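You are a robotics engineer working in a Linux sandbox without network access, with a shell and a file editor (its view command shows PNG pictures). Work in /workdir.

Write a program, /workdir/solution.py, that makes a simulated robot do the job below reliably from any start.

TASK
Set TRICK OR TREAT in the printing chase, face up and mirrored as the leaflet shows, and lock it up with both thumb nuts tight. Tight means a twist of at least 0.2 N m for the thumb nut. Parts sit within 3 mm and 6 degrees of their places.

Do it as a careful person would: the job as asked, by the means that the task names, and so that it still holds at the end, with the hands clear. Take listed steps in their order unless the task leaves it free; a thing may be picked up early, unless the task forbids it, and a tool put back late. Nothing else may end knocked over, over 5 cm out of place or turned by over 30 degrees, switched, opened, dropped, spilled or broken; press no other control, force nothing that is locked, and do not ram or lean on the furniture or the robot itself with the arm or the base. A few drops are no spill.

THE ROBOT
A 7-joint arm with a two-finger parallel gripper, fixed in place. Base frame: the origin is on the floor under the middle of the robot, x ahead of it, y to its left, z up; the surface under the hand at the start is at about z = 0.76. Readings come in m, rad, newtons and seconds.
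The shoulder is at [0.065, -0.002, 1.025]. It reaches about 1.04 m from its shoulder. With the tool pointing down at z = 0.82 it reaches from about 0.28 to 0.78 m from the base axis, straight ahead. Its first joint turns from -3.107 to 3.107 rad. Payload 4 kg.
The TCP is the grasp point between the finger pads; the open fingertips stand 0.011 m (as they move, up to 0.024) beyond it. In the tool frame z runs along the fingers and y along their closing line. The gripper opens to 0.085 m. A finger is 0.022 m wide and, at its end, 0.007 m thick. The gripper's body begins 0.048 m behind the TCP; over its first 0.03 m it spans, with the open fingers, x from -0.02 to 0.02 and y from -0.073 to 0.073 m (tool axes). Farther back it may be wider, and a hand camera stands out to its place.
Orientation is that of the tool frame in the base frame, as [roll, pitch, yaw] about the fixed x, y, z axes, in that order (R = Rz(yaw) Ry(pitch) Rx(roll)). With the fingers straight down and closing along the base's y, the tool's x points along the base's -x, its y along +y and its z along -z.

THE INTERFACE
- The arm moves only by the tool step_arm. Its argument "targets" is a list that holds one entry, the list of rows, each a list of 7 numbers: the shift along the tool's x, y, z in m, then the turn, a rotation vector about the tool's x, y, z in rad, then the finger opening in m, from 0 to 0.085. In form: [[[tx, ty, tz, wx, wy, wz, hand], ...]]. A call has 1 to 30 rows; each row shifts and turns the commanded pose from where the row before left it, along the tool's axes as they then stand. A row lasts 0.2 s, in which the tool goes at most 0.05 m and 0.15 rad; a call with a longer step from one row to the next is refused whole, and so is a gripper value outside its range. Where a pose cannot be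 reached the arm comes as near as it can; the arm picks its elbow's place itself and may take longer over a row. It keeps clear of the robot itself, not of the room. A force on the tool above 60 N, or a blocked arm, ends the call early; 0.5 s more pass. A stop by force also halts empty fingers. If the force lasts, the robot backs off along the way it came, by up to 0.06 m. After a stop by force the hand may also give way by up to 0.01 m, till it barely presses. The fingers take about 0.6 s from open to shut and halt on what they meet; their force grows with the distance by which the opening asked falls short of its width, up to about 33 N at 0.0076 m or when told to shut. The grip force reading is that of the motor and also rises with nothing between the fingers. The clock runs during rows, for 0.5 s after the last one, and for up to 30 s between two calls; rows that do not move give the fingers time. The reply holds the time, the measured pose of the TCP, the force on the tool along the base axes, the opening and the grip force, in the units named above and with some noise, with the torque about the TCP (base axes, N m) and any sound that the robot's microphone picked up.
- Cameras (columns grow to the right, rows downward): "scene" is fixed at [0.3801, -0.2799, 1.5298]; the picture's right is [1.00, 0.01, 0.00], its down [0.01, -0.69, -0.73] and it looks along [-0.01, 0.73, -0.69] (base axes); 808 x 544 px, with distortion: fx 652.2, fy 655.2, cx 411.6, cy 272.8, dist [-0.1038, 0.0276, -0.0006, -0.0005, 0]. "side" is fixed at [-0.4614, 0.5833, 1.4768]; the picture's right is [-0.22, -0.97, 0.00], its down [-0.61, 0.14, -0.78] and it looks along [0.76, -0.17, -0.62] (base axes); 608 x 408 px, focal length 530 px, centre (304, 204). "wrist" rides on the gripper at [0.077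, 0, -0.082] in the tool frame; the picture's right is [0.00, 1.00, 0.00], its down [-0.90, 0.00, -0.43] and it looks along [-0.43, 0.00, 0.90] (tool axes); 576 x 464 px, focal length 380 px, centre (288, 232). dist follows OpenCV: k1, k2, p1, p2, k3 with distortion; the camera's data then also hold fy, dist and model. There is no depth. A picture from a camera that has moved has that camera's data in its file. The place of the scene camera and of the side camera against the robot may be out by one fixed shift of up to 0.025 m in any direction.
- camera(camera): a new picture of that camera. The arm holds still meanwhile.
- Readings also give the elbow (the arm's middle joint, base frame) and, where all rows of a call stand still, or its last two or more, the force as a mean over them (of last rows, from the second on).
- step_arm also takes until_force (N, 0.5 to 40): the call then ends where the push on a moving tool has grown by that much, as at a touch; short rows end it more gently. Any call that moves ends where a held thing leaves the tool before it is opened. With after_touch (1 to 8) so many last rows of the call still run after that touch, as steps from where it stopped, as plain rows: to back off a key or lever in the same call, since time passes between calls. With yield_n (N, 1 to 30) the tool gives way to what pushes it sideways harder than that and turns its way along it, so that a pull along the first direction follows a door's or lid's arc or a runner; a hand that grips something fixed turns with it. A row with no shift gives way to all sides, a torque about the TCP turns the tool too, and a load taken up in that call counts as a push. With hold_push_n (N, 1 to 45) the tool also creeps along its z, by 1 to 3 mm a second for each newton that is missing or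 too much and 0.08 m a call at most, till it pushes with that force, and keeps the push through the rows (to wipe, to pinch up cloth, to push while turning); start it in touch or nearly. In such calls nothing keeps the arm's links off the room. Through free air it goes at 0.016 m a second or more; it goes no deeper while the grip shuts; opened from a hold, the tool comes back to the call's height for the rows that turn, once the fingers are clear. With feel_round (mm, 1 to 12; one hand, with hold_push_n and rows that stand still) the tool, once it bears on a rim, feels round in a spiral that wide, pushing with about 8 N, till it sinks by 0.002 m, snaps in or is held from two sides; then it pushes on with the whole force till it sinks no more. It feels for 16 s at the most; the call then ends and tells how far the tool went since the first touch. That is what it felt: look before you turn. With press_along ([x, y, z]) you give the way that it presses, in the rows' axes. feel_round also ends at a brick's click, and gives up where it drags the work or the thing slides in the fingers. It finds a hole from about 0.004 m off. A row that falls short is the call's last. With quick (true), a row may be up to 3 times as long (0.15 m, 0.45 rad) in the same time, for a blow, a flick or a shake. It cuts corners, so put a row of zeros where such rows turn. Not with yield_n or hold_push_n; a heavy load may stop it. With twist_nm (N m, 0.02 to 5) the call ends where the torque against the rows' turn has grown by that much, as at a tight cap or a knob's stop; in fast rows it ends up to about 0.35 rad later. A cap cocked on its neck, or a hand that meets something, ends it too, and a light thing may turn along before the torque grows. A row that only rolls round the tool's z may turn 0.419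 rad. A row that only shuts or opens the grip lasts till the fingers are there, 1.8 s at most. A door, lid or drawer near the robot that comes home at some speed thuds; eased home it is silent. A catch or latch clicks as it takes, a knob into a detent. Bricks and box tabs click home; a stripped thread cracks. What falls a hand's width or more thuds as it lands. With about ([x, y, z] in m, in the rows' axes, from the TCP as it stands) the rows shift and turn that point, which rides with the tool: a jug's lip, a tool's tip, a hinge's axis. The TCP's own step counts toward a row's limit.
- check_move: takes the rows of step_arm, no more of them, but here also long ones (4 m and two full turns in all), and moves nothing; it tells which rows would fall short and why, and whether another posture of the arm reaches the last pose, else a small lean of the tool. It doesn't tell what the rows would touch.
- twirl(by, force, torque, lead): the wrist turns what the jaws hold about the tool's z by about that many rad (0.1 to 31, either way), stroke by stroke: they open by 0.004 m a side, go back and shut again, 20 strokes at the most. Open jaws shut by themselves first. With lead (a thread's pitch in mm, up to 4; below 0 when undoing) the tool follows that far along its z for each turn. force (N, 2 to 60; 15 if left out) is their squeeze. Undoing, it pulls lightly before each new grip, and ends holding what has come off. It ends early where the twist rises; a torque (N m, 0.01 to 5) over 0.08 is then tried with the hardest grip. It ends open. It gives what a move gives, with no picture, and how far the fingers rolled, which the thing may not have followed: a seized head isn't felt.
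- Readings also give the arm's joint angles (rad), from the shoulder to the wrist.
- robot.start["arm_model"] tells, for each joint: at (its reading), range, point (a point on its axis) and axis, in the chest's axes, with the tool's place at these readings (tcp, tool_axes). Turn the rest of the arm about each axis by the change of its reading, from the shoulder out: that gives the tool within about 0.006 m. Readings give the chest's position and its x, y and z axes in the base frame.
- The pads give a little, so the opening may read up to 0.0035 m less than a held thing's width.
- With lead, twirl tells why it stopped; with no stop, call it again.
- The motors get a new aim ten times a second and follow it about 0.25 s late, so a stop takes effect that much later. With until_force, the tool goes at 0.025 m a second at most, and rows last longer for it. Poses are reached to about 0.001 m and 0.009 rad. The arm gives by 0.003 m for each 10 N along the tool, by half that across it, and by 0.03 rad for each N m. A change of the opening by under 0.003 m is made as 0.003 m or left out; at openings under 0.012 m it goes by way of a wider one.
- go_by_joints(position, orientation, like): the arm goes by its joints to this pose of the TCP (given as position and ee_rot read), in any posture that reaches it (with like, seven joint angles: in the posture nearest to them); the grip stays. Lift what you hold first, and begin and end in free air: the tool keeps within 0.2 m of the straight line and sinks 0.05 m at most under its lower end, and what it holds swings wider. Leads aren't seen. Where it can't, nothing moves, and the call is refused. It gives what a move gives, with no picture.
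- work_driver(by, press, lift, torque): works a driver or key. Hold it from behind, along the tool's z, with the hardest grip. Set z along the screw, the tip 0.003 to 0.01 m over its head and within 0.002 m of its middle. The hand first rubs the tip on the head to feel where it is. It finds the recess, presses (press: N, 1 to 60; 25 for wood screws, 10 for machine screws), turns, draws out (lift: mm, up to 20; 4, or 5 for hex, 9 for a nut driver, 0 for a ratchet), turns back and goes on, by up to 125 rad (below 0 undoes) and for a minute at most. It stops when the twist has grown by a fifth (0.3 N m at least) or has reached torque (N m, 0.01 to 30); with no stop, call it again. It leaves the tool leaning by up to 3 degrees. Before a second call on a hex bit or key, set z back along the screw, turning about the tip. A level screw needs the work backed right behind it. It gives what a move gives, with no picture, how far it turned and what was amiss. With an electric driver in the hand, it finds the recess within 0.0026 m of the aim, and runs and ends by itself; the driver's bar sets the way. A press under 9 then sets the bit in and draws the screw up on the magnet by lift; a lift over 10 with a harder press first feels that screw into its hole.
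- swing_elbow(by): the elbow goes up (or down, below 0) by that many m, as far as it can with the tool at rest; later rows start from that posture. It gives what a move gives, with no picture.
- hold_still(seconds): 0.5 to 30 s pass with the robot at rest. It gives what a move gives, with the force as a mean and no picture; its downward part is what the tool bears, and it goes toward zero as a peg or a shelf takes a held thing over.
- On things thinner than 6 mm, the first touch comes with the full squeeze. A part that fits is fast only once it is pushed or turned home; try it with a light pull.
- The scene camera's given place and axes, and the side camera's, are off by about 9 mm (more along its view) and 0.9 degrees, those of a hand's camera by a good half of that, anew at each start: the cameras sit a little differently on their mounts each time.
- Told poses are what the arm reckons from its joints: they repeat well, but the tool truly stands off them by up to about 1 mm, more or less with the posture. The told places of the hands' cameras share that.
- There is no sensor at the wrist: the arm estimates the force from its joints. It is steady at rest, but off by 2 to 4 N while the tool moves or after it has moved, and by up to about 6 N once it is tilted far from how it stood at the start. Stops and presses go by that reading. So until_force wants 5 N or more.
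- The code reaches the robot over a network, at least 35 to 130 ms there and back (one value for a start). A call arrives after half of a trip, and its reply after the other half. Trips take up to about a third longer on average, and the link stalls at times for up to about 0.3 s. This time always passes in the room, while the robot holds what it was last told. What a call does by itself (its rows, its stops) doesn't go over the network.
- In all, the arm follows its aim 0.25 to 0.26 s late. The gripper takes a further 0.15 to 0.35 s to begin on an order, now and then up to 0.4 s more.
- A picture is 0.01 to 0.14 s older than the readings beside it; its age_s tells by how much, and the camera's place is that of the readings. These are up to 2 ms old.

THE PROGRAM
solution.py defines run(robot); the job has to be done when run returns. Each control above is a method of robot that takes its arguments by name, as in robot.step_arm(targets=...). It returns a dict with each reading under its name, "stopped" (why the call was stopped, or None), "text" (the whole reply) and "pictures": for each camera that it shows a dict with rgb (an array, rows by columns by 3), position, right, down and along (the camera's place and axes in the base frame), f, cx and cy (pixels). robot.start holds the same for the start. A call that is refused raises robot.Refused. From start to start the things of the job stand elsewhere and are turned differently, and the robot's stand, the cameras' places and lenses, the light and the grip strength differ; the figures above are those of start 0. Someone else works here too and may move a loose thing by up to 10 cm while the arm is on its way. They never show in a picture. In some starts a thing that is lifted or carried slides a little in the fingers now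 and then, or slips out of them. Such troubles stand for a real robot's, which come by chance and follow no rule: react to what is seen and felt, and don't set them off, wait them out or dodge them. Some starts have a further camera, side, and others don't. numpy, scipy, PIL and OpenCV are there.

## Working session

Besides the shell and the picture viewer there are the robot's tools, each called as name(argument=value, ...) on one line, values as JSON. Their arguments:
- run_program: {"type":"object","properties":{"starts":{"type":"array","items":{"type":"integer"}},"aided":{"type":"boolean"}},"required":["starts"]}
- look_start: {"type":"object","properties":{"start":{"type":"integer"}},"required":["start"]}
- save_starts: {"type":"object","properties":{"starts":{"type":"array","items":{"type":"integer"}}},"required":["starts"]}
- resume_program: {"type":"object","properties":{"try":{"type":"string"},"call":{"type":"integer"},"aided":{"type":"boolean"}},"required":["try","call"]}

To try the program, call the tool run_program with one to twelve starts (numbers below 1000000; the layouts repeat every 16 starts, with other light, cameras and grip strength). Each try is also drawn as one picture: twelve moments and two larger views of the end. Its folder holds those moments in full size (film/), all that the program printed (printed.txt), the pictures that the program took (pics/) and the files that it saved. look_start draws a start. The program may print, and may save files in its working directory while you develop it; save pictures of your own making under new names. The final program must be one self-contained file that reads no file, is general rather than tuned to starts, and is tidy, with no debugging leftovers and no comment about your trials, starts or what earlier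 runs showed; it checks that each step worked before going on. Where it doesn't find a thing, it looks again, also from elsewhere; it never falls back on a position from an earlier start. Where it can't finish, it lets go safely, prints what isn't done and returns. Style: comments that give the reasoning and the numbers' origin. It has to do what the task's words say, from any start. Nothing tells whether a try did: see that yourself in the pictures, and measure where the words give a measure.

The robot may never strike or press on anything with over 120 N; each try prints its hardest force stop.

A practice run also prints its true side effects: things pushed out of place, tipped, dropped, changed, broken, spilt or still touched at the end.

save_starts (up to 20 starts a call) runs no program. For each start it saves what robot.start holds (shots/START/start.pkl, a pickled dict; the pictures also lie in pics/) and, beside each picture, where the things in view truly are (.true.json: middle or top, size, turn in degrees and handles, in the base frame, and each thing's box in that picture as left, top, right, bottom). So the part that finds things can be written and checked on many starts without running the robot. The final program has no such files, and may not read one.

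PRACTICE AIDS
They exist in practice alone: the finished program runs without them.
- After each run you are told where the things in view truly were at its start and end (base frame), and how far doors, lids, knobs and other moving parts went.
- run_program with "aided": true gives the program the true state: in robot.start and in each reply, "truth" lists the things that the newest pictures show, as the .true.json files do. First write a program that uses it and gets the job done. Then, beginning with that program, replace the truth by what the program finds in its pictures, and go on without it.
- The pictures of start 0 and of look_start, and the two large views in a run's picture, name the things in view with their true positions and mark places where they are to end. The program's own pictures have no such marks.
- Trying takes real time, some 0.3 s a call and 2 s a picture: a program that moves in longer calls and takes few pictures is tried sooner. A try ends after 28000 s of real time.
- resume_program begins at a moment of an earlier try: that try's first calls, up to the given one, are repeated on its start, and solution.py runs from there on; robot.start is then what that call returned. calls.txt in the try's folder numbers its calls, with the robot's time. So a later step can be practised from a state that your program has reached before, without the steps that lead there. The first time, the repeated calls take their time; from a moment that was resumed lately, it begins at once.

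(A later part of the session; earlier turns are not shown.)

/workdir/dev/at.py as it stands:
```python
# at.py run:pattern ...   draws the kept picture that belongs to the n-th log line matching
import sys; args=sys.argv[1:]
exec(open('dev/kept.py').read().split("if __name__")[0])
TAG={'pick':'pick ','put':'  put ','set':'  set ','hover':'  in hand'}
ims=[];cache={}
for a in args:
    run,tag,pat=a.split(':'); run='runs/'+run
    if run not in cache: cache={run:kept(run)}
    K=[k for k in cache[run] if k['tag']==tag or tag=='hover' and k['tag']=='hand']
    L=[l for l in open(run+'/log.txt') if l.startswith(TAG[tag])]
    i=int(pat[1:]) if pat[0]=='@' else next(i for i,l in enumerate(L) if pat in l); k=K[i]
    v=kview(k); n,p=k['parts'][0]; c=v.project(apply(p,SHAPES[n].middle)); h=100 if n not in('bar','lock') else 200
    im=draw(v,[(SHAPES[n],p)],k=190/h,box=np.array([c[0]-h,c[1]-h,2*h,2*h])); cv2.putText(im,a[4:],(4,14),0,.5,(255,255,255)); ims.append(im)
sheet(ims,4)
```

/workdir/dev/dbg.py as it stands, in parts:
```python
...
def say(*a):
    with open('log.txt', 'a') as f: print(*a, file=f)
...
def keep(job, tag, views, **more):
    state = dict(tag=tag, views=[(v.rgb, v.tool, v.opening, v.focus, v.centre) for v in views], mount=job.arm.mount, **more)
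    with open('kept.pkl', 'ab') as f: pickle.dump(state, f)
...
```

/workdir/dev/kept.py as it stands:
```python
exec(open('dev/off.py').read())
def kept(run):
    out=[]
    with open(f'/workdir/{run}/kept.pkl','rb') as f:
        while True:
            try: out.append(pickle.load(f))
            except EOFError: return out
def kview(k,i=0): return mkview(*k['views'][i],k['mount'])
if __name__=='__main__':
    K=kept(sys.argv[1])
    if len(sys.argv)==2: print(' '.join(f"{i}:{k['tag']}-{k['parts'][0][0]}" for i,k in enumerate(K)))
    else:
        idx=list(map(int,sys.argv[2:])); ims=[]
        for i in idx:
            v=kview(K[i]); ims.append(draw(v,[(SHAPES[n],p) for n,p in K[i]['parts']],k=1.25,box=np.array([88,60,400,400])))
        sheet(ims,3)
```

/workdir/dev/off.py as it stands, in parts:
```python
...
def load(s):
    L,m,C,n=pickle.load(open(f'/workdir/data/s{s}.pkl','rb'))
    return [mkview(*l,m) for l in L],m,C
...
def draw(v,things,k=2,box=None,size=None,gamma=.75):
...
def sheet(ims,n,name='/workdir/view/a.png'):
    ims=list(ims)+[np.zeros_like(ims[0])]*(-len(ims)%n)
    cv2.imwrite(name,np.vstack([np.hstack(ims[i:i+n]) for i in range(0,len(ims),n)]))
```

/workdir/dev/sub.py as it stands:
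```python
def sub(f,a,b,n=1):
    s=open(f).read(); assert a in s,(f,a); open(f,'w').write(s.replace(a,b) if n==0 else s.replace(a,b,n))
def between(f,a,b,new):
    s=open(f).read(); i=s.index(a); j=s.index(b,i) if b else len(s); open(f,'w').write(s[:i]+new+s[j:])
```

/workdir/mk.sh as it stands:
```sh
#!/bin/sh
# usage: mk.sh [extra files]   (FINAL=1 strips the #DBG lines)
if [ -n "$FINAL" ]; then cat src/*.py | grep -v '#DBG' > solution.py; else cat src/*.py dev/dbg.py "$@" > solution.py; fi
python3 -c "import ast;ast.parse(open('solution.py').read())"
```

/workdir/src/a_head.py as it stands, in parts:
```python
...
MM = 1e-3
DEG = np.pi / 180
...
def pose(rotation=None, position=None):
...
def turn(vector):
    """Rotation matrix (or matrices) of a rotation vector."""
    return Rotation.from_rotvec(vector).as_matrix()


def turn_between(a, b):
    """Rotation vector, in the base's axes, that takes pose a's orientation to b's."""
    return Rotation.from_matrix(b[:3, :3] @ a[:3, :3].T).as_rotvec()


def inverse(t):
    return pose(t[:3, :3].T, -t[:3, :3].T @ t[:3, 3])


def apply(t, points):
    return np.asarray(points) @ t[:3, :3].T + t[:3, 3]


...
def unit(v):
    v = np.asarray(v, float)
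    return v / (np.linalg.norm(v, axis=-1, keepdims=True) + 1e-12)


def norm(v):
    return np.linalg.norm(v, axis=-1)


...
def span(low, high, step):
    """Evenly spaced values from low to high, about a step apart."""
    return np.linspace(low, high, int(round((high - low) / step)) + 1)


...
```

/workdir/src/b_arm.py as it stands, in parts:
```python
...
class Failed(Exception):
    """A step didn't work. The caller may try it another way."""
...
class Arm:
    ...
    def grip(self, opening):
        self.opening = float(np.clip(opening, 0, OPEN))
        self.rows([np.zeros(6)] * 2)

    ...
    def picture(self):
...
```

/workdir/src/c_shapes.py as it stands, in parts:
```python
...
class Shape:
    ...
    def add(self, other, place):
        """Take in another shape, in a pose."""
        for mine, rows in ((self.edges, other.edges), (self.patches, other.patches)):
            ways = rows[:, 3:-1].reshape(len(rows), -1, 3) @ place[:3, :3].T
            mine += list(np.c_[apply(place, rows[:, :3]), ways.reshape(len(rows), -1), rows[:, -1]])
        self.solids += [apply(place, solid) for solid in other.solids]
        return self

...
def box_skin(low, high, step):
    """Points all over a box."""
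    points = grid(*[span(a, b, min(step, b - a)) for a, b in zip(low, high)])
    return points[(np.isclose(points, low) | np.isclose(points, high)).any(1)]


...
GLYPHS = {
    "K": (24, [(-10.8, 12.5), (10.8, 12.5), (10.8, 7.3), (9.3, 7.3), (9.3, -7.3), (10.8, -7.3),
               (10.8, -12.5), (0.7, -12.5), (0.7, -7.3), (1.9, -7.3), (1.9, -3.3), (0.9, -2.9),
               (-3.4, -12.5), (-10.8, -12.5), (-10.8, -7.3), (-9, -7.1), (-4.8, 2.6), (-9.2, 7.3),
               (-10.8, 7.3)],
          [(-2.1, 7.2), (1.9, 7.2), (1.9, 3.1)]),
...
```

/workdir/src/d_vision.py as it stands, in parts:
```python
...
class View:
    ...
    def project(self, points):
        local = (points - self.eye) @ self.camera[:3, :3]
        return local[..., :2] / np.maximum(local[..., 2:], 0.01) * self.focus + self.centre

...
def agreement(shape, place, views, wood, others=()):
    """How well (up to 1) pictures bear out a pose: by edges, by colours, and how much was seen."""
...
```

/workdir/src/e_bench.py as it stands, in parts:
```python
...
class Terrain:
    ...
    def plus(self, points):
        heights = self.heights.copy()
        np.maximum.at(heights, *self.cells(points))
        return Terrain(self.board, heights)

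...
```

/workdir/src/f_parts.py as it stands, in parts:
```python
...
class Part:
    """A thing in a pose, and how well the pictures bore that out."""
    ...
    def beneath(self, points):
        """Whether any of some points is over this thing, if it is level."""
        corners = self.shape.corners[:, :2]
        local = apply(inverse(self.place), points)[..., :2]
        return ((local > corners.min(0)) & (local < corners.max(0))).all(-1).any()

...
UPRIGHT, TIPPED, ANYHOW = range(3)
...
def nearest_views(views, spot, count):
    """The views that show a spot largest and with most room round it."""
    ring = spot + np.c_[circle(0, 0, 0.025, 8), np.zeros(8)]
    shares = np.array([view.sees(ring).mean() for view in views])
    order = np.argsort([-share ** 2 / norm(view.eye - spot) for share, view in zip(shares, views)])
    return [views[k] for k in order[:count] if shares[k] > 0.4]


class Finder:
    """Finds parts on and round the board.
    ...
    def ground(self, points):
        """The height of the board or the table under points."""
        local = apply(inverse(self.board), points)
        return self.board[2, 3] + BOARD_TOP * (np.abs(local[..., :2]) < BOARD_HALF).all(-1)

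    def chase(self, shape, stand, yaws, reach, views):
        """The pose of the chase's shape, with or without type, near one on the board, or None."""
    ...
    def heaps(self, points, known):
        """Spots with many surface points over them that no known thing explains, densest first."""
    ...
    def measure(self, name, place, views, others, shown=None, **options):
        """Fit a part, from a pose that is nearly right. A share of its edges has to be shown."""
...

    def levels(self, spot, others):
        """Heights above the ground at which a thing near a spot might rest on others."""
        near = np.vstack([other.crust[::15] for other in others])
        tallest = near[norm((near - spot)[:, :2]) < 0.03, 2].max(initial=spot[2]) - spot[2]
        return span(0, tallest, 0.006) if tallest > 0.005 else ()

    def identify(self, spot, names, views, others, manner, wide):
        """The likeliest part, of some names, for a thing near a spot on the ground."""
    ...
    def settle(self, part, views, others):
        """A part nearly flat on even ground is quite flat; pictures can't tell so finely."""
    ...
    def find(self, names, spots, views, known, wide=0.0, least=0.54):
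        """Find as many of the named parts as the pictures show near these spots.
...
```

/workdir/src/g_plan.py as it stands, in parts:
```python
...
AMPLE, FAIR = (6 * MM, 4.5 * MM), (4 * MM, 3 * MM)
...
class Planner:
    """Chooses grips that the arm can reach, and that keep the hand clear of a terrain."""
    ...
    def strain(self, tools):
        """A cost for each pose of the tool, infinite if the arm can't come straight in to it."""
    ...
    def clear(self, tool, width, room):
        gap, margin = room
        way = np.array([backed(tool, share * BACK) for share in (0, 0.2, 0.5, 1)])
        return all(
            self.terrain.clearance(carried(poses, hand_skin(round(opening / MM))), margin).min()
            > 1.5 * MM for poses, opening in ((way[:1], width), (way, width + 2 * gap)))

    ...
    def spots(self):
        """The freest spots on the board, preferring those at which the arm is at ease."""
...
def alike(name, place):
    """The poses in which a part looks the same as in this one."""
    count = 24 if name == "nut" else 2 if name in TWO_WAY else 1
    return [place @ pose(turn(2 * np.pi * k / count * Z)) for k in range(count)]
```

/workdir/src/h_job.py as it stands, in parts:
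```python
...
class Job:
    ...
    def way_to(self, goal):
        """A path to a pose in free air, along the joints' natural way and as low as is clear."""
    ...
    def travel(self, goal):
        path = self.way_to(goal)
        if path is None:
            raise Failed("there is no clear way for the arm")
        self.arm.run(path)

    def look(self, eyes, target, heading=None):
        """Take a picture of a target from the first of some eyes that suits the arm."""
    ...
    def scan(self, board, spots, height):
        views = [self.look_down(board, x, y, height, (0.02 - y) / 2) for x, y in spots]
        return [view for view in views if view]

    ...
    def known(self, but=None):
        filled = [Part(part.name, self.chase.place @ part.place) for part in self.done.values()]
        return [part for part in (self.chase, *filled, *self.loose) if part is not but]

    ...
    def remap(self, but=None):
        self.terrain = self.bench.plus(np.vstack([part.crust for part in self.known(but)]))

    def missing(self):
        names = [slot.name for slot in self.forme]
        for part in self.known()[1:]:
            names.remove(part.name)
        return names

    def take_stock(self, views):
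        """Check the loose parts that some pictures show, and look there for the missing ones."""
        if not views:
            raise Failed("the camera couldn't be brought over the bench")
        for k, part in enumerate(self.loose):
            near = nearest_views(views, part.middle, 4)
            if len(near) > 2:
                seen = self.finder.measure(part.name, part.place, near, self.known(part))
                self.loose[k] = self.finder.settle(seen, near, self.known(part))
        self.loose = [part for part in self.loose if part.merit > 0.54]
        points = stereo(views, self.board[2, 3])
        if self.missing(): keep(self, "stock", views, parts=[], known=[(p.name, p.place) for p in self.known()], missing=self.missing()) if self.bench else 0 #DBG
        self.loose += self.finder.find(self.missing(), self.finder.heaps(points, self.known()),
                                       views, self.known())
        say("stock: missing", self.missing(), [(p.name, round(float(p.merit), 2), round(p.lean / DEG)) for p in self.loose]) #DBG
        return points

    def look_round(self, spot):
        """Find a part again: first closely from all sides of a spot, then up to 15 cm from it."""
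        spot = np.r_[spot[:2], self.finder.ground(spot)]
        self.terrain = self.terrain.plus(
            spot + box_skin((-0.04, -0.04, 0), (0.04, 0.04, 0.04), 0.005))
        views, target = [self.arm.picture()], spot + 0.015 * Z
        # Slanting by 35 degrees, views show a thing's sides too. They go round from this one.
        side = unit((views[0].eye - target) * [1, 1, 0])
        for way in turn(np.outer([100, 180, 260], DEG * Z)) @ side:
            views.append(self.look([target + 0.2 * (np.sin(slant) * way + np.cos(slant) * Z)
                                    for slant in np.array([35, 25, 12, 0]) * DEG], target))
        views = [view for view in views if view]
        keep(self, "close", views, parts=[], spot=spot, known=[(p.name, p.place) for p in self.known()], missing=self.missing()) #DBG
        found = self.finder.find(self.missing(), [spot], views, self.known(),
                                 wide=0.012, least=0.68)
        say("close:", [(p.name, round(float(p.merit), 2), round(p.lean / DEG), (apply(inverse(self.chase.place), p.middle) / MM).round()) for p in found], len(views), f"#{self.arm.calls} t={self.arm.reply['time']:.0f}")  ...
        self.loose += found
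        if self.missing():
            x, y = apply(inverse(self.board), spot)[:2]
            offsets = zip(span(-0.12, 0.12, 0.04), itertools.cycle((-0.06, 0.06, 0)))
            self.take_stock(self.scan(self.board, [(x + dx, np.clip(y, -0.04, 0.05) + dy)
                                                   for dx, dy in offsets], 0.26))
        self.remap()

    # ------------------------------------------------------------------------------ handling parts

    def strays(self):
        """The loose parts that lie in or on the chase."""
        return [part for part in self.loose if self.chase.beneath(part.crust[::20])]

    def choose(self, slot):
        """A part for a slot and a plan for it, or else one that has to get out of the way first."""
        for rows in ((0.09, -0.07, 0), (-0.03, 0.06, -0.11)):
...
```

```bash
cd /workdir; awk '/-- done 12/{f=1} f{print}' runs/030_start62/log.txt | grep -vE "^(   stop|  width|   resync|  set|  chase)" | cut -c1-175 | head -70; grep -h elbow runs/030*/log.txt | cut -c1-200
```

```text
-- done 12 #410
pick A lean 74 last False tilt 4 t=750 #414 seen A 0.44 [-0.37 -0.2   0.11  0.02 -0.03 -1.1 ]
FAILED the A isn't lying as it was #414 t=750
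close: [('A', 0.72, 163, array([180., 132.,  -3.]))] 4 #429 t=776
pick A lean 163 last False tilt 39 t=803 #440 seen A 0.79 [-1.63  0.85  0.22 -0.01  0.04 -0.01]
  in hand 0.63 [-0.06  0.1   0.    0.    0.   -0.02] or 0.79 [-1.33  0.91  2.26 -0.06 -0.63  0.22]
  SLID
  down [-0.51  0.35 -2.15 -0.05  0.08 -0.05] [ 0.1 -2.3  2.3]
-- done 12 #455
close: [] 4 #464 t=848
stock: missing [] [('lock', 0.65, 0), ('T', 0.69, 22), ('R', 0.72, 0), ('nut', 0.76, 3), ('nut', 0.76, 0), ('E', 0.72, 100), ('A', 0.74, 90)]
pick A lean 90 last False tilt 48 t=882 #480 seen A 0.24 [-0.44 -2.33  0.02  0.05  0.04 -0.19]
FAILED the A isn't lying as it was #480 t=882
close: [] 4 #492 t=902
stock: missing [] [('lock', 0.65, 0), ('T', 0.69, 22), ('R', 0.72, 0), ('nut', 0.77, 3), ('nut', 0.77, 0), ('E', 0.71, 99), ('A', 0.77, 90)]
pick A lean 90 last False tilt 48 t=951 #515 seen A 0.22 [-0.82 -0.43  0.03  0.01 -0.   -0.14]
FAILED the A isn't lying as it was #515 t=951
close: [] 4 #529 t=973
stock: missing [] [('lock', 0.65, 0), ('T', 0.69, 22), ('R', 0.72, 0), ('nut', 0.8, 5), ('nut', 0.79, 0), ('E', 0.72, 100), ('A', 0.75, 90)]
DRAG A (array([-24.  ,   0.08,   0.1 ]), np.float64(0.00016205964238021514))
  pressed [1.01 1.12 2.38 0.02 0.11 0.03] [-2.3 -2.6  4.6]
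FAILED there is no room to take the A #555 t=1037
close: [] 4 #570 t=1063
stock: missing [] [('lock', 0.65, 0), ('T', 0.69, 22), ('R', 0.72, 0), ('nut', 0.78, 3), ('nut', 0.75, 0), ('E', 0.7, 105), ('A', 0.8, 90)]
pick A lean 90 last False tilt 0 t=1116 #597 seen A 0.24 [-1.36  0.71  0.01  0.01 -0.04 -0.21]
FAILED the A isn't lying as it was #597 t=1116
close: [] 4 #613 t=1145
stock: missing [] [('lock', 0.65, 0), ('T', 0.69, 22), ('R', 0.72, 0), ('nut', 0.77, 3), ('nut', 0.78, 0), ('E', 0.71, 108), ('A', 0.78, 90)]
pick A lean 90 last False tilt 48 t=1186 #636 seen A 0.25 [-0.69  0.02  0.02  0.02  0.01  0.04]
FAILED the A isn't lying as it was #636 t=1186
close: [] 4 #650 t=1208
stock: missing [] [('lock', 0.65, 0), ('T', 0.69, 22), ('R', 0.72, 0), ('nut', 0.78, 3), ('nut', 0.76, 0), ('E', 0.72, 105), ('A', 0.72, 90)]
DRAG A (array([-24.  ,   0.03,   0.1 ]), np.float64(0.00016205964238021514))
  pressed [ 0.26  0.51  1.76  0.02  0.11 -0.32] [-2.2 -2.5  5.2]
FAILED there is no room to take the A #676 t=1270
close: [] 4 #691 t=1294
stock: missing [] [('lock', 0.65, 0), ('T', 0.69, 22), ('R', 0.72, 0), ('nut', 0.78, 2), ('nut', 0.78, 0), ('E', 0.69, 110), ('A', 0.75, 90)]
pick A lean 90 last False tilt 43 t=1366 #723 seen A 0.88 [ 1.17  0.55 -0.03  0.01 -0.   -0.08]
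  in hand 0.72 [-1.02 -0.    0.   -0.02 -0.02 -0.19] or 0.84 [-1.67 -0.19  0.44 -0.1  -1.42 -0.05]
  SLID
  down [-0.5   0.08  0.31  0.41 -0.38  0.28] [ 0.9 -2.7 -1.4]
-- done 12 #739
close: [] 4 #748 t=1413
stock: missing [] [('lock', 0.65, 0), ('T', 0.69, 22), ('R', 0.72, 0), ('nut', 0.78, 4), ('nut', 0.74, 0), ('E', 0.69, 107), ('A', 0.78, 180)]
pick A lean 180 last False tilt 48 t=1450 #765 seen A 0.83 [-1.37  2.32 -0.    0.03 -0.01  1.57]
  in hand 0.87 [ 0.31 -0.18  0.01 -0.03 -0.01  0.04] or 0.87 [ 0.31 -0.18  0.01 -0.03 -0.01  0.04]
  down [ 0.65  1.02  0.3   0.35 -0.28  0.2 ] [-0.1 -3.5 -0.1]
-- done 12 #779
close: [] 4 #788 t=1496
stock: missing [] [('lock', 0.65, 0), ('T', 0.69, 22), ('R', 0.72, 0), ('nut', 0.78, 4), ('nut', 0.76, 0), ('E', 0.68, 105), ('A', 0.73, 90)]
pick A lean 90 last False tilt 48 t=1538 #805 seen A 0.2 [-1.4  -1.71 -0.    0.01 -0.05  4.31]
FAILED the A isn't lying as it was #805 t=1538
close: [] 4 #819 t=1560
stock: missing [] [('lock', 0.65, 0), ('T', 0.69, 22), ('R', 0.72, 0), ('nut', 0.77, 4), ('nut', 0.74, 0), ('E', 0.7, 105), ('A', 0.75, 90)]
pick A lean 90 last False tilt 37 t=1612 #845 seen A 0.2 [ 1.71 -3.68  0.29 -0.   -0.01  1.2 ]
FAILED the A isn't lying as it was #845 t=1612
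   elbow [ 1.64  0.65 -0.28  1.76  0.98  0.85  1.49] (array([[1.83, 0.63, 0.  , 1.77, 0.8 , 0.74, 1.61]]), array([0.44])) [-0.49 -0.37 -0.2  -0.17  0.15  0.2 ]
   elbow [ 1.64  0.65 -0.28  1.76  0.98  0.85  1.49] None
   elbow [ 1.73  0.68 -0.3   1.96  1.41  0.9   2.14] (array([[1.94, 0.65, 0.  , 1.97, 1.3 , 0.73, 2.19]]), array([0.43])) [-0.83 -0.55 -0.19 -0.08  0.01  0.03]
   elbow [ 1.73  0.68 -0.3   1.96  1.41  0.9   2.14] None
   elbow [ 1.72  0.65 -0.25  2.24  1.99  0.83  2.73] (array([[1.9 , 0.63, 0.  , 2.25, 2.05, 0.69, 2.63]]), array([0.2])) [-0.47 -0.22 -0.29 -0.1  -0.19 -0.22]
   elbow [ 1.72  0.65 -0.25  2.24  1.99  0.83  2.73] None
```

```bash
cd /workdir && export OMP_NUM_THREADS=1 OPENCV_FOR_THREADS_NUM=1; rm -f view/a.png; python3 dev/at.py 030_start62:pick:#414 030_start62:pick:#440 030_start62:pick:#480 030_start62:pick:#515 030_start62:pick:#597 030_start62:pick:#723 030_start62:pick:#765 030_start62:pick:#805; cat dev/t_close.py
```

```text
# t_close.py run:n ...  shows the n-th close inspection and the planner's view of what it finds
import sys; args=sys.argv[1:]
exec(open('dev/kept.py').read().split("if __name__")[0])
K=Kinematics(pickle.load(open('shots/0/start.pkl','rb'))); ims=[]
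for a in args:
    run,n=a.split(':'); k=[k for k in kept('runs/'+run) if k['tag']=='close'][int(n)]
    V=[kview(k,i) for i in range(len(k['views']))]; known=[Part(*p) for p in k['known']]
    st=pickle.load(open(sorted(glob.glob(f'runs/{run}/state*.pkl'))[0],'rb')); board=st['board']
    F=Finder.__new__(Finder); F.board,F.wood=board,st['wood']; t=time.time()
    found=F.find(k['missing'],[k['spot']],V,known,wide=.012,least=.68); C=known[0].place
    for p in found:
        T=Terrain(board,st['bench'].astype(np.float32)).plus(np.vstack([q.crust for q in known])); t1=time.time()
        pl=Planner(K,T).plan(p,[]); d=Planner(K,T).drag(p); print('drag',d and (d[1]@C[:3,:3]/MM,angle(d[0][:3,2],-Z)/DEG,d[0][:3,1]@C[:3,:3]))
        print(a,p.name,round(p.merit,2),(apply(inverse(C),p.middle)/MM).round(),(C[:3,:3].T@p.place[:3,:3]).T.round(1).tolist(),'%.0fs %.0fs'%(t1-t,time.time()-t1),pl and (pl.width,pl.opening,round(angle((p.place@pl.approach)[:3,2],-Z)/DEG)))
    if not found: print(a,'nothing',k['missing'])
    c=found[0].middle if found else k['spot']+.02*Z
    ims+=[draw(v,[(p.shape,p.place) for p in found],k=300/220,box=np.r_[v.project(c)-110,220,220]) for v in V[1:]]
sheet(ims,6 if len(ims)>3 else 3)
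```

View /workdir/view/a.png

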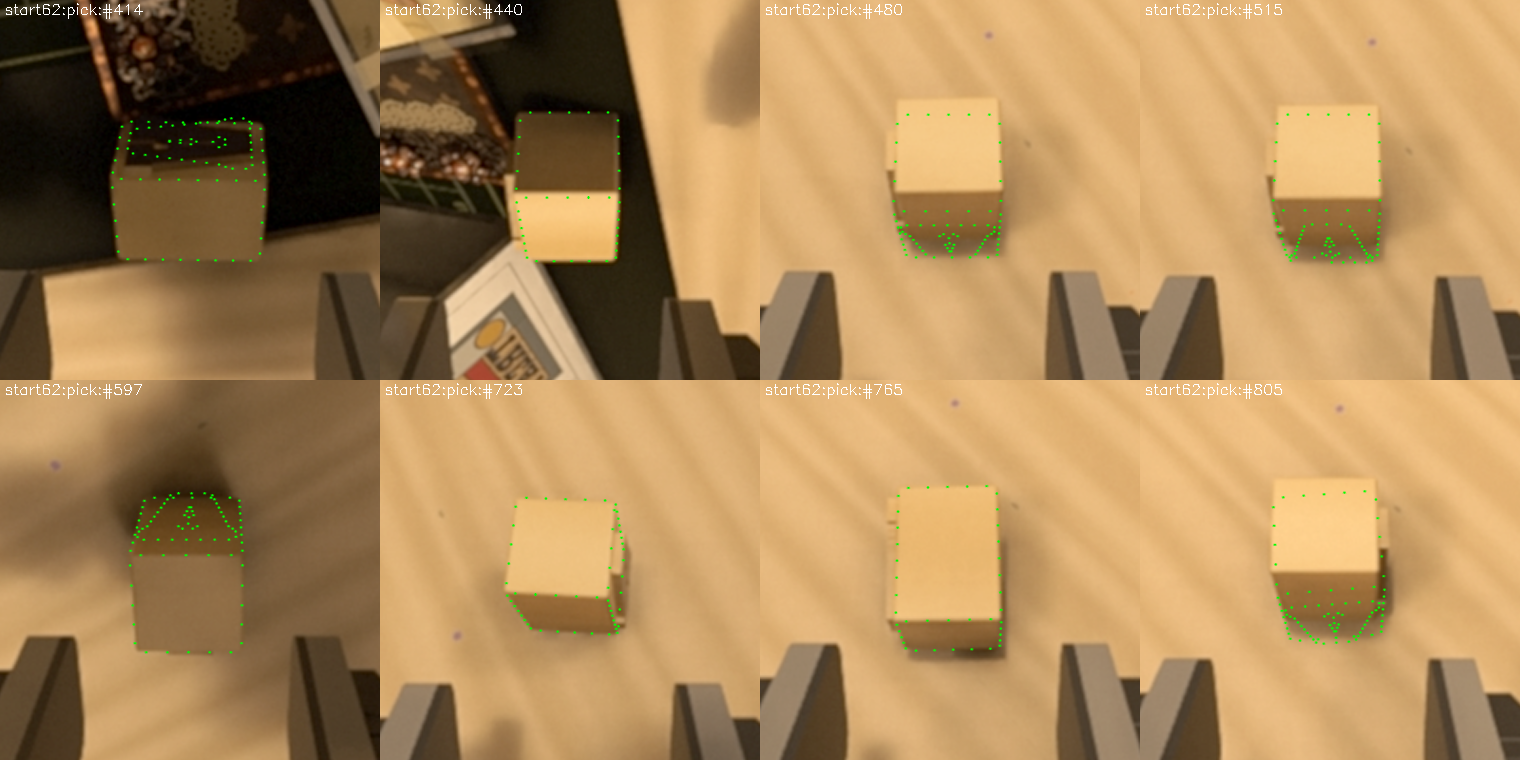

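```bash
cd /workdir && export OMP_NUM_THREADS=1 OPENCV_FOR_THREADS_NUM=1; grep -n "^close" runs/030_start62/log.txt | cut -c1-60 | cat -n | tr '\n' ';' ; cat > dev/t_c2.py <<'EOF'
import sys; args=sys.argv[1:]
exec(open('dev/kept.py').read().split("if __name__")[0])
ims=[]; cache={}
for a in args:
    run,n=a.split(':')
    if run not in cache: cache={run:[k for k in kept('runs/'+run) if k['tag']=='close']}
    k=cache[run][int(n)]
    V=[kview(k,i) for i in range(len(k['views']))]; known=[Part(*p) for p in k['known']]
    st=pickle.load(open(sorted(glob.glob(f'runs/{run}/state*.pkl'))[0],'rb')); board=st['board']
    F=Finder.__new__(Finder); F.board,F.wood=board,st['wood']; C=known[0].place
    p=F.identify(k['spot'],k['missing'],V,known,TIPPED,.012); print(a,k['missing'],len(nearest_views(V,k['spot']+.015*Z,4)))
    c=pose(position=p.shape.middle); al=[]
    for q in range(4):
      for h in range(2):
        r=F.measure(p.name,p.place@c@pose(turn(q*np.pi/2*Y)@turn(h*np.pi*Z))@inverse(c),V,known); al.append(r)
        print('  ',q,h,r.name,round(r.merit,2),np.round(agreement(r.shape,r.place,V,F.wood),2),(C[:3,:3].T@r.place[:3,2]).round(1),[np.round(agreement(r.shape,r.place,[v],F.wood)[:2],2).tolist() for v in V])
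    ims+=[draw(v,[(p.shape,p.place)],k=300/150,box=np.r_[v.project(p.middle)-75,150,150]) for v in V]
sheet(ims,4)
EOF
rm -f view/a.png; python3 dev/t_c2.py 030_start62:3 030_start62:4 | cut -c1-150
```

```text
     1	66:close: [] 4 #181 t=342;     2	175:close: [('T', 0.72, 0, array([240., -26.,   1.]))] 4 #38;     3	192:close: [('A', 0.72, 163, array([180., 132.,  -3.]))] 4 #;     4	212:close: [] 4 #464 t=848;     5	216:close: [] 4 #492 t=902;     6	234:close: [] 4 #529 t=973;     7	253:close: [] 4 #570 t=1063;     8	270:close: [] 4 #613 t=1145;     9	287:close: [] 4 #650 t=1208;    10	306:close: [] 4 #691 t=1294;    11	328:close: [] 4 #748 t=1413;    12	336:close: [] 4 #788 t=1496;    13	340:close: [] 4 #819 t=1560;030_start62:3 ['A'] 4
   0 0 A 0.67 [0.55 0.86 1.91] [-0.6 -0.8 -0. ] [[0.51, 1.0], [0.41, 0.96], [0.49, 1.0], [0.68, 0.78]]
   0 1 A 0.56 [0.46 0.71 1.91] [-0.6 -0.8 -0. ] [[0.43, 1.0], [0.52, 0.97], [0.5, 1.0], [0.42, 0.56]]
   1 0 A 0.41 [0.41 0.42 1.91] [ 0.8 -0.6  0. ] [[0.29, 0.11], [0.45, 0.97], [0.4, 1.0], [0.6, 0.77]]
   1 1 A 0.4 [0.4  0.41 1.91] [ 0.8 -0.6  0. ] [[0.26, 0.09], [0.44, 0.97], [0.4, 1.0], [0.61, 0.77]]
   2 0 A 0.39 [0.43 0.34 1.91] [0.6 0.8 0. ] [[0.43, 1.0], [0.33, 0.06], [0.52, 1.0], [0.59, 0.47]]
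   2 1 A 0.38 [0.42 0.32 1.91] [0.6 0.8 0. ] [[0.43, 1.0], [0.32, 0.03], [0.53, 1.0], [0.55, 0.48]]
   3 0 A 0.39 [0.39 0.39 1.91] [-0.8  0.6 -0. ] [[0.51, 1.0], [0.45, 0.97], [0.2, 0.07], [0.6, 0.76]]
   3 1 A 0.38 [0.39 0.37 1.91] [-0.8  0.6 -0. ] [[0.5, 1.0], [0.42, 0.96], [0.2, 0.04], [0.62, 0.76]]
030_start62:4 ['A'] 4
   0 0 A 0.65 [0.48 0.89 1.91] [-0.6 -0.8 -0. ] [[0.51, 1.0], [0.38, 0.99], [0.45, 1.0], [0.56, 0.83]]
   0 1 A 0.54 [0.41 0.73 1.91] [-0.6 -0.8 -0. ] [[0.48, 1.0], [0.41, 0.97], [0.45, 1.0], [0.34, 0.58]]
   1 0 A 0.41 [0.37 0.47 1.91] [ 0.8 -0.6  0. ] [[0.28, 0.15], [0.38, 0.95], [0.39, 1.0], [0.54, 0.7]]
   1 1 A 0.4 [0.36 0.47 1.91] [ 0.8 -0.6  0. ] [[0.23, 0.13], [0.39, 0.95], [0.4, 1.0], [0.52, 0.7]]
   2 0 A 0.36 [0.37 0.35 1.91] [0.6 0.8 0. ] [[0.44, 1.0], [0.25, 0.08], [0.45, 1.0], [0.53, 0.48]]
   2 1 A 0.36 [0.38 0.33 1.91] [ 0.6  0.8 -0. ] [[0.45, 1.0], [0.26, 0.05], [0.45, 1.0], [0.52, 0.5]]
   3 0 A 0.36 [0.35 0.36 1.91] [-0.8  0.6 -0. ] [[0.47, 1.0], [0.39, 0.96], [0.2, 0.07], [0.51, 0.67]]
   3 1 A 0.35 [0.35 0.35 1.91] [-0.8  0.6 -0. ] [[0.47, 1.0], [0.39, 0.97], [0.19, 0.04], [0.52, 0.67]]
```

View /workdir/view/a.png

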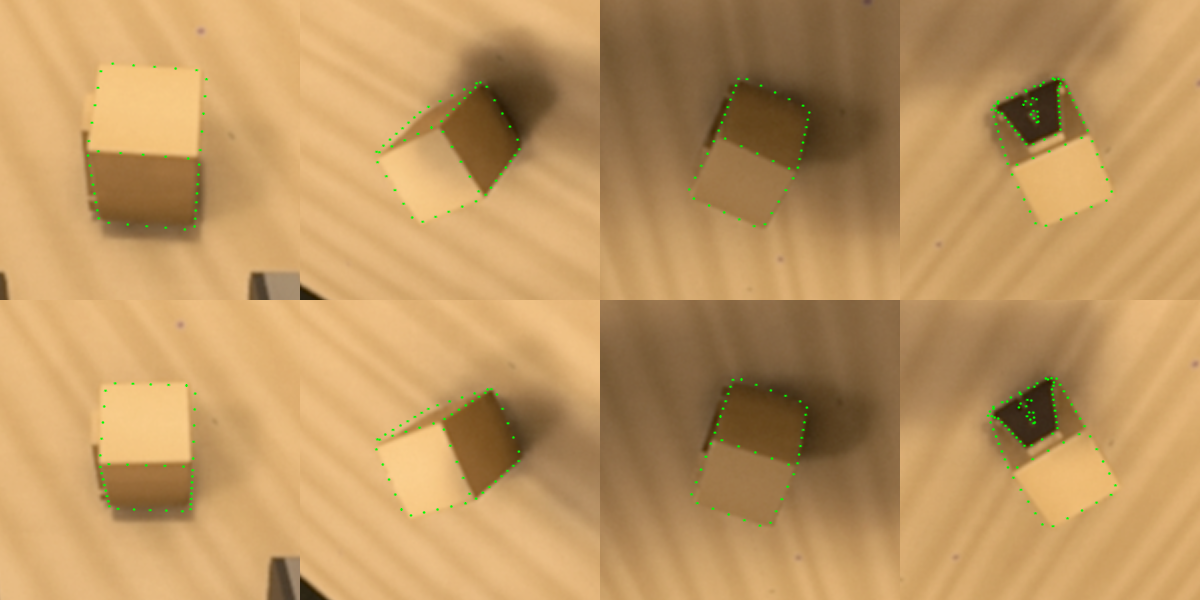

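```bash
cd /workdir && export OMP_NUM_THREADS=1 OPENCV_FOR_THREADS_NUM=1; rm -f view/a.png; python3 dev/t_c2.py 030_start62:2 030_start62:10 | cut -c1-150; grep -h -A3 "^close: \[\]" runs/02[0-27]*/log.txt runs/030*/log.txt | grep -c stock;  grep -h "^close: \[(" runs/02[0-27]*/log.txt runs/030*/log.txt | python3 -c "
import sys,re,collections
d=collections.defaultdict(list)
for l in sys.stdin:
    m=re.match(r\"close: \[\('(\w+)', ([\d.]+), (\d+)\",l); n=m[1] if m[1] in('nut','lock','bar') else 'block'
    d[n,int(m[3])>45].append(float(m[2]))
import numpy as np
for k,v in d.items(): print(k,len(v),np.percentile(v,[0,10,50,90]))"
```

```text
030_start62:2 ['A'] 4
   0 0 A 0.72 [0.6  0.89 1.58] [ 0.1  0.3 -1. ] [[0.6, 0.63], [0.63, 0.99], [0.69, 1.0], [0.47, 0.97]]
   0 1 A 0.72 [0.6  0.89 1.58] [ 0.1  0.3 -1. ] [[0.6, 0.63], [0.63, 0.99], [0.69, 1.0], [0.47, 0.97]]
   1 0 A 0.67 [0.61 0.76 1.58] [-0.2 -0.9 -0.3] [[0.63, 0.29], [0.62, 1.0], [0.71, 1.0], [0.49, 0.98]]
   1 1 A 0.67 [0.61 0.76 1.58] [-0.2 -0.9 -0.3] [[0.63, 0.29], [0.62, 1.0], [0.71, 1.0], [0.49, 0.98]]
   2 0 A 0.18 [0.29 0.01 3.09] [-0.1 -0.3  1. ] [[0.29, -0.03], [0.33, 0.04], [0.33, -0.01], [0.21, 0.02]]
   2 1 A 0.18 [0.29 0.01 3.09] [-0.1 -0.3  1. ] [[0.29, -0.03], [0.33, 0.03], [0.33, -0.01], [0.2, 0.04]]
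   3 0 A 0.6 [0.53 0.7  1.96] [0.2 0.9 0.3] [[0.4, 0.54], [0.62, 1.0], [0.72, 1.0], [0.5, 0.98]]
   3 1 A 0.65 [0.58 0.76 1.96] [0.2 0.9 0.3] [[0.54, 0.63], [0.65, 1.0], [0.69, 1.0], [0.43, 0.96]]
030_start62:10 ['A'] 4
   0 0 A 0.62 [0.42 0.91 1.55] [-0.  0. -1.] [[0.24, 1.0], [0.53, 0.96], [0.54, 0.99], [0.37, 0.74]]
   0 1 A 0.62 [0.42 0.91 1.55] [-0.  0. -1.] [[0.24, 1.0], [0.53, 0.96], [0.54, 0.99], [0.37, 0.74]]
   1 0 A 0.36 [0.37 0.34 1.93] [0.7 0.7 0. ] [[0.24, 1.0], [0.31, 0.08], [0.52, 0.99], [0.45, 0.57]]
   1 1 A 0.36 [0.38 0.33 1.93] [0.7 0.7 0. ] [[0.25, 1.0], [0.32, 0.07], [0.53, 0.99], [0.45, 0.57]]
   2 0 A 0.16 [0.23 0.07 2.73] [ 0. -0.  1.] [[0.21, 1.0], [0.25, 0.04], [0.25, 0.03], [0.19, -0.0]]
   2 1 A 0.16 [0.23 0.06 2.73] [ 0. -0.  1.] [[0.21, 1.0], [0.25, 0.04], [0.26, 0.04], [0.2, -0.0]]
   3 0 A 0.58 [0.46 0.77 1.84] [-0.7 -0.7 -0. ] [[0.26, 1.0], [0.51, 0.93], [0.47, 0.99], [0.52, 0.67]]
   3 1 A 0.49 [0.39 0.65 1.91] [-0.7 -0.7  0. ] [[0.26, 1.0], [0.55, 0.93], [0.49, 0.99], [0.33, 0.47]]
37
('block', False) 106 [0.69 0.74 0.79 0.84]
('block', True) 21 [0.69 0.7  0.75 0.78]
('lock', False) 4 [0.65  0.653 0.665 0.698]
('nut', False) 20 [0.71  0.729 0.78  0.802]
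('nut', True) 18 [0.66  0.744 0.8   0.826]
('bar', False) 9 [0.77  0.778 0.8   0.836]
```

View /workdir/view/a.png

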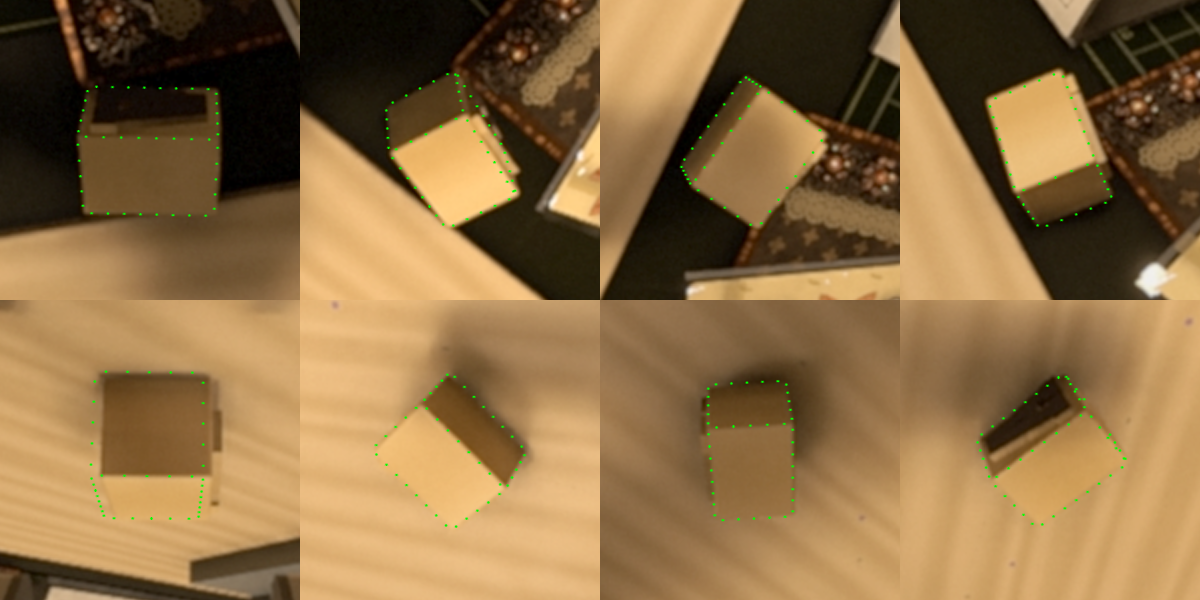

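```bash
cd /workdir && cat > /tmp/e.py <<'EOF'
exec(open('dev/sub.py').read())
H='src/h_job.py'; F='src/f_parts.py'
sub(H,'''    def take_stock(self, views):
        """Check the loose parts that some pictures show, and look there for the missing ones."""''','''    def take_stock(self, views, close=()):
        """Check the loose parts in pictures from above, and look there for the missing ones."""''')
sub(H,'''self.finder.heaps(points, self.known()),
                                       views, self.known())''','''self.finder.heaps(points, self.known()),
                                       [*views, *close], self.known())''')
between(H,'    def look_round(self','    # ------------------------------------------------------------------------------ handling','''    def look_across(self, target, sides, slants):
        """Pictures from several sides, each at the first of some slants (degrees) that suits."""
        views = [self.look([target + 0.2 * (np.sin(slant) * side + np.cos(slant) * Z)
                            for slant in np.multiply(slants, DEG)], target) for side in sides]
        return [view for view in views if view]

    def look_round(self, spot):
        """Find a part again: first closely from all sides of a spot, then up to 15 cm from it."""
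        spot, sought = np.r_[spot[:2], self.finder.ground(spot)], self.missing()
        self.terrain = self.terrain.plus(
            spot + box_skin((-0.04, -0.04, 0), (0.04, 0.04, 0.04), 0.005))
        views = [self.arm.picture()]
        # Slanting by 35 degrees, views show a thing's sides too. They go round from this one.
        sides = turn(np.outer([100, 180, 260], DEG * Z)) @ unit((views[0].eye - spot) * [1, 1, 0])
        views += self.look_across(spot + 0.015 * Z, sides, (35, 25, 12, 0))
        keep(self, "close", views, parts=[], spot=spot, known=[(p.name, p.place) for p in self.known()], missing=self.missing()) #DBG
        found = self.finder.find(sought, [spot], views, self.known(), wide=0.012, least=0.68)
        say("close:", [(p.name, round(float(p.merit), 2), round(p.lean / DEG), (apply(inverse(self.chase.place), p.middle) / MM).round()) for p in found], len(views), f"#{self.arm.calls} t={self.arm.reply['time']:.0f}") #DBG
        self.loose += found
        if self.missing():
            x, y = apply(inverse(self.board), spot)[:2]
            offsets = zip(span(-0.12, 0.12, 0.04), itertools.cycle((-0.06, 0.06, 0)))
            self.take_stock(self.scan(self.board, [(x + dx, np.clip(y, -0.04, 0.05) + dy)
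                                                   for dx, dy in offsets], 0.26), views)
        self.remap()
        for k, part in enumerate(self.loose):
            if part.name in sought and part.name in GLYPHS and part.lean > 1 \\
                    and norm(part.middle - spot) < 0.15:
                self.loose[k] = self.find_face(part)
        self.remap()

    def find_face(self, part):
        """See from low down which way a tipped block faces. From above, its sides look alike."""
        axes = part.place[:3, :3].T
        one, other = unit(np.delete(axes, abs(axes[:, 2]).argmax(), 0) * [1, 1, 0])
        views = self.look_across(part.middle, (one, other, -one, -other), (55, 45, 35))
        keep(self, "face", views, parts=[(part.name, part.place)], known=[(p.name, p.place) for p in self.known(part)]) #DBG
        if len(views) < 3:
            return part
        faced = self.finder.facing(part, views, self.known(part))
        say("face:", part.name, len(views), round(part.lean / DEG), "->", round(faced.lean / DEG), round(faced.merit, 2), "turned", round(norm(turn_between(part.place, faced.place)) / DEG), f"#{self.arm.calls}") #DBG
        return faced

''')
sub(F,'''    def levels(self, spot, others):''','''    def facing(self, part, views, others):
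        """Try a block in each pose that fills the same space, with its face another way."""
        size, centre = np.ptp(part.shape.corners, axis=0), pose(position=part.shape.middle)
        fits = [self.measure(part.name, part.place @ centre @ pose(rotation) @ inverse(centre),
                             views, others, reaches=(6, 4, 3, 2, 1.5))
                for rotation in Rotation.create_group("O").as_matrix()
                if abs(abs(rotation) @ size - size).max() < 4 * MM]
        # Only one view shows the ink, so the view whose colours agree least tells most.
        best = max(fits, key=lambda fitted: fitted.merit + 0.4 * min(
            agreement(fitted.shape, fitted.place, [view], self.wood)[1] for view in views))
        return self.settle(best, views, others)

    def levels(self, spot, others):''')
EOF
python3 /tmp/e.py && cat > dev/m_tip.py <<'EOF'

# practice harness: tips blocks over on the board, to exercise the recovery
_run = run
def run(robot):
    rng = np.random.default_rng(int(abs(robot.start['pictures']['scene']['position'][0]) * 1e6))
    tipped = set()
    insert = Job.insert
    def tipping(self, index, goal):
        arm = self.arm
        if index not in tipped and self.held.name in GLYPHS and not self.chase.beneath(apply(arm.tool, self.held.middle)):
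            tipped.add(index)
            P = Planner(arm.model, self.terrain); spot = P.spots[rng.integers(4)]
            for _ in range(200):
                a = rng.uniform(0, 2 * np.pi)
                R = turn(rng.uniform(50, 60) * DEG * np.array([np.cos(a), np.sin(a), 0])) @ turn(rng.uniform(0, 6.28) * Z) @ arm.tool[:3, :3]
                tool = pose(R, spot + 0.045 * Z - R @ self.held.middle)
                if np.isfinite(P.strain(tool[None])[0]) and P.clear(tool, arm.width + 0.012, AMPLE) and self.way_to(tool) is not None:
                    self.travel(tool)
                    opening, arm.gripped = arm.opening, None
                    arm.grip(arm.width + 0.012); arm.grip(opening); arm.aim = arm.told
                    say("INJECT tip", self.held.name)
                    raise Failed("the part slipped out of the fingers")
        return insert(self, index, goal)
    Job.insert = tipping
    work = Job.work
    step = Job.step
    def stepping(self):
        if len(self.done) >= 16: raise SystemExit
        return step(self)
    Job.step = stepping
    try: _run(robot)
    except SystemExit: print("blocks done")
EOF
./mk.sh dev/m_tip.py
```

```text
(no output)
```

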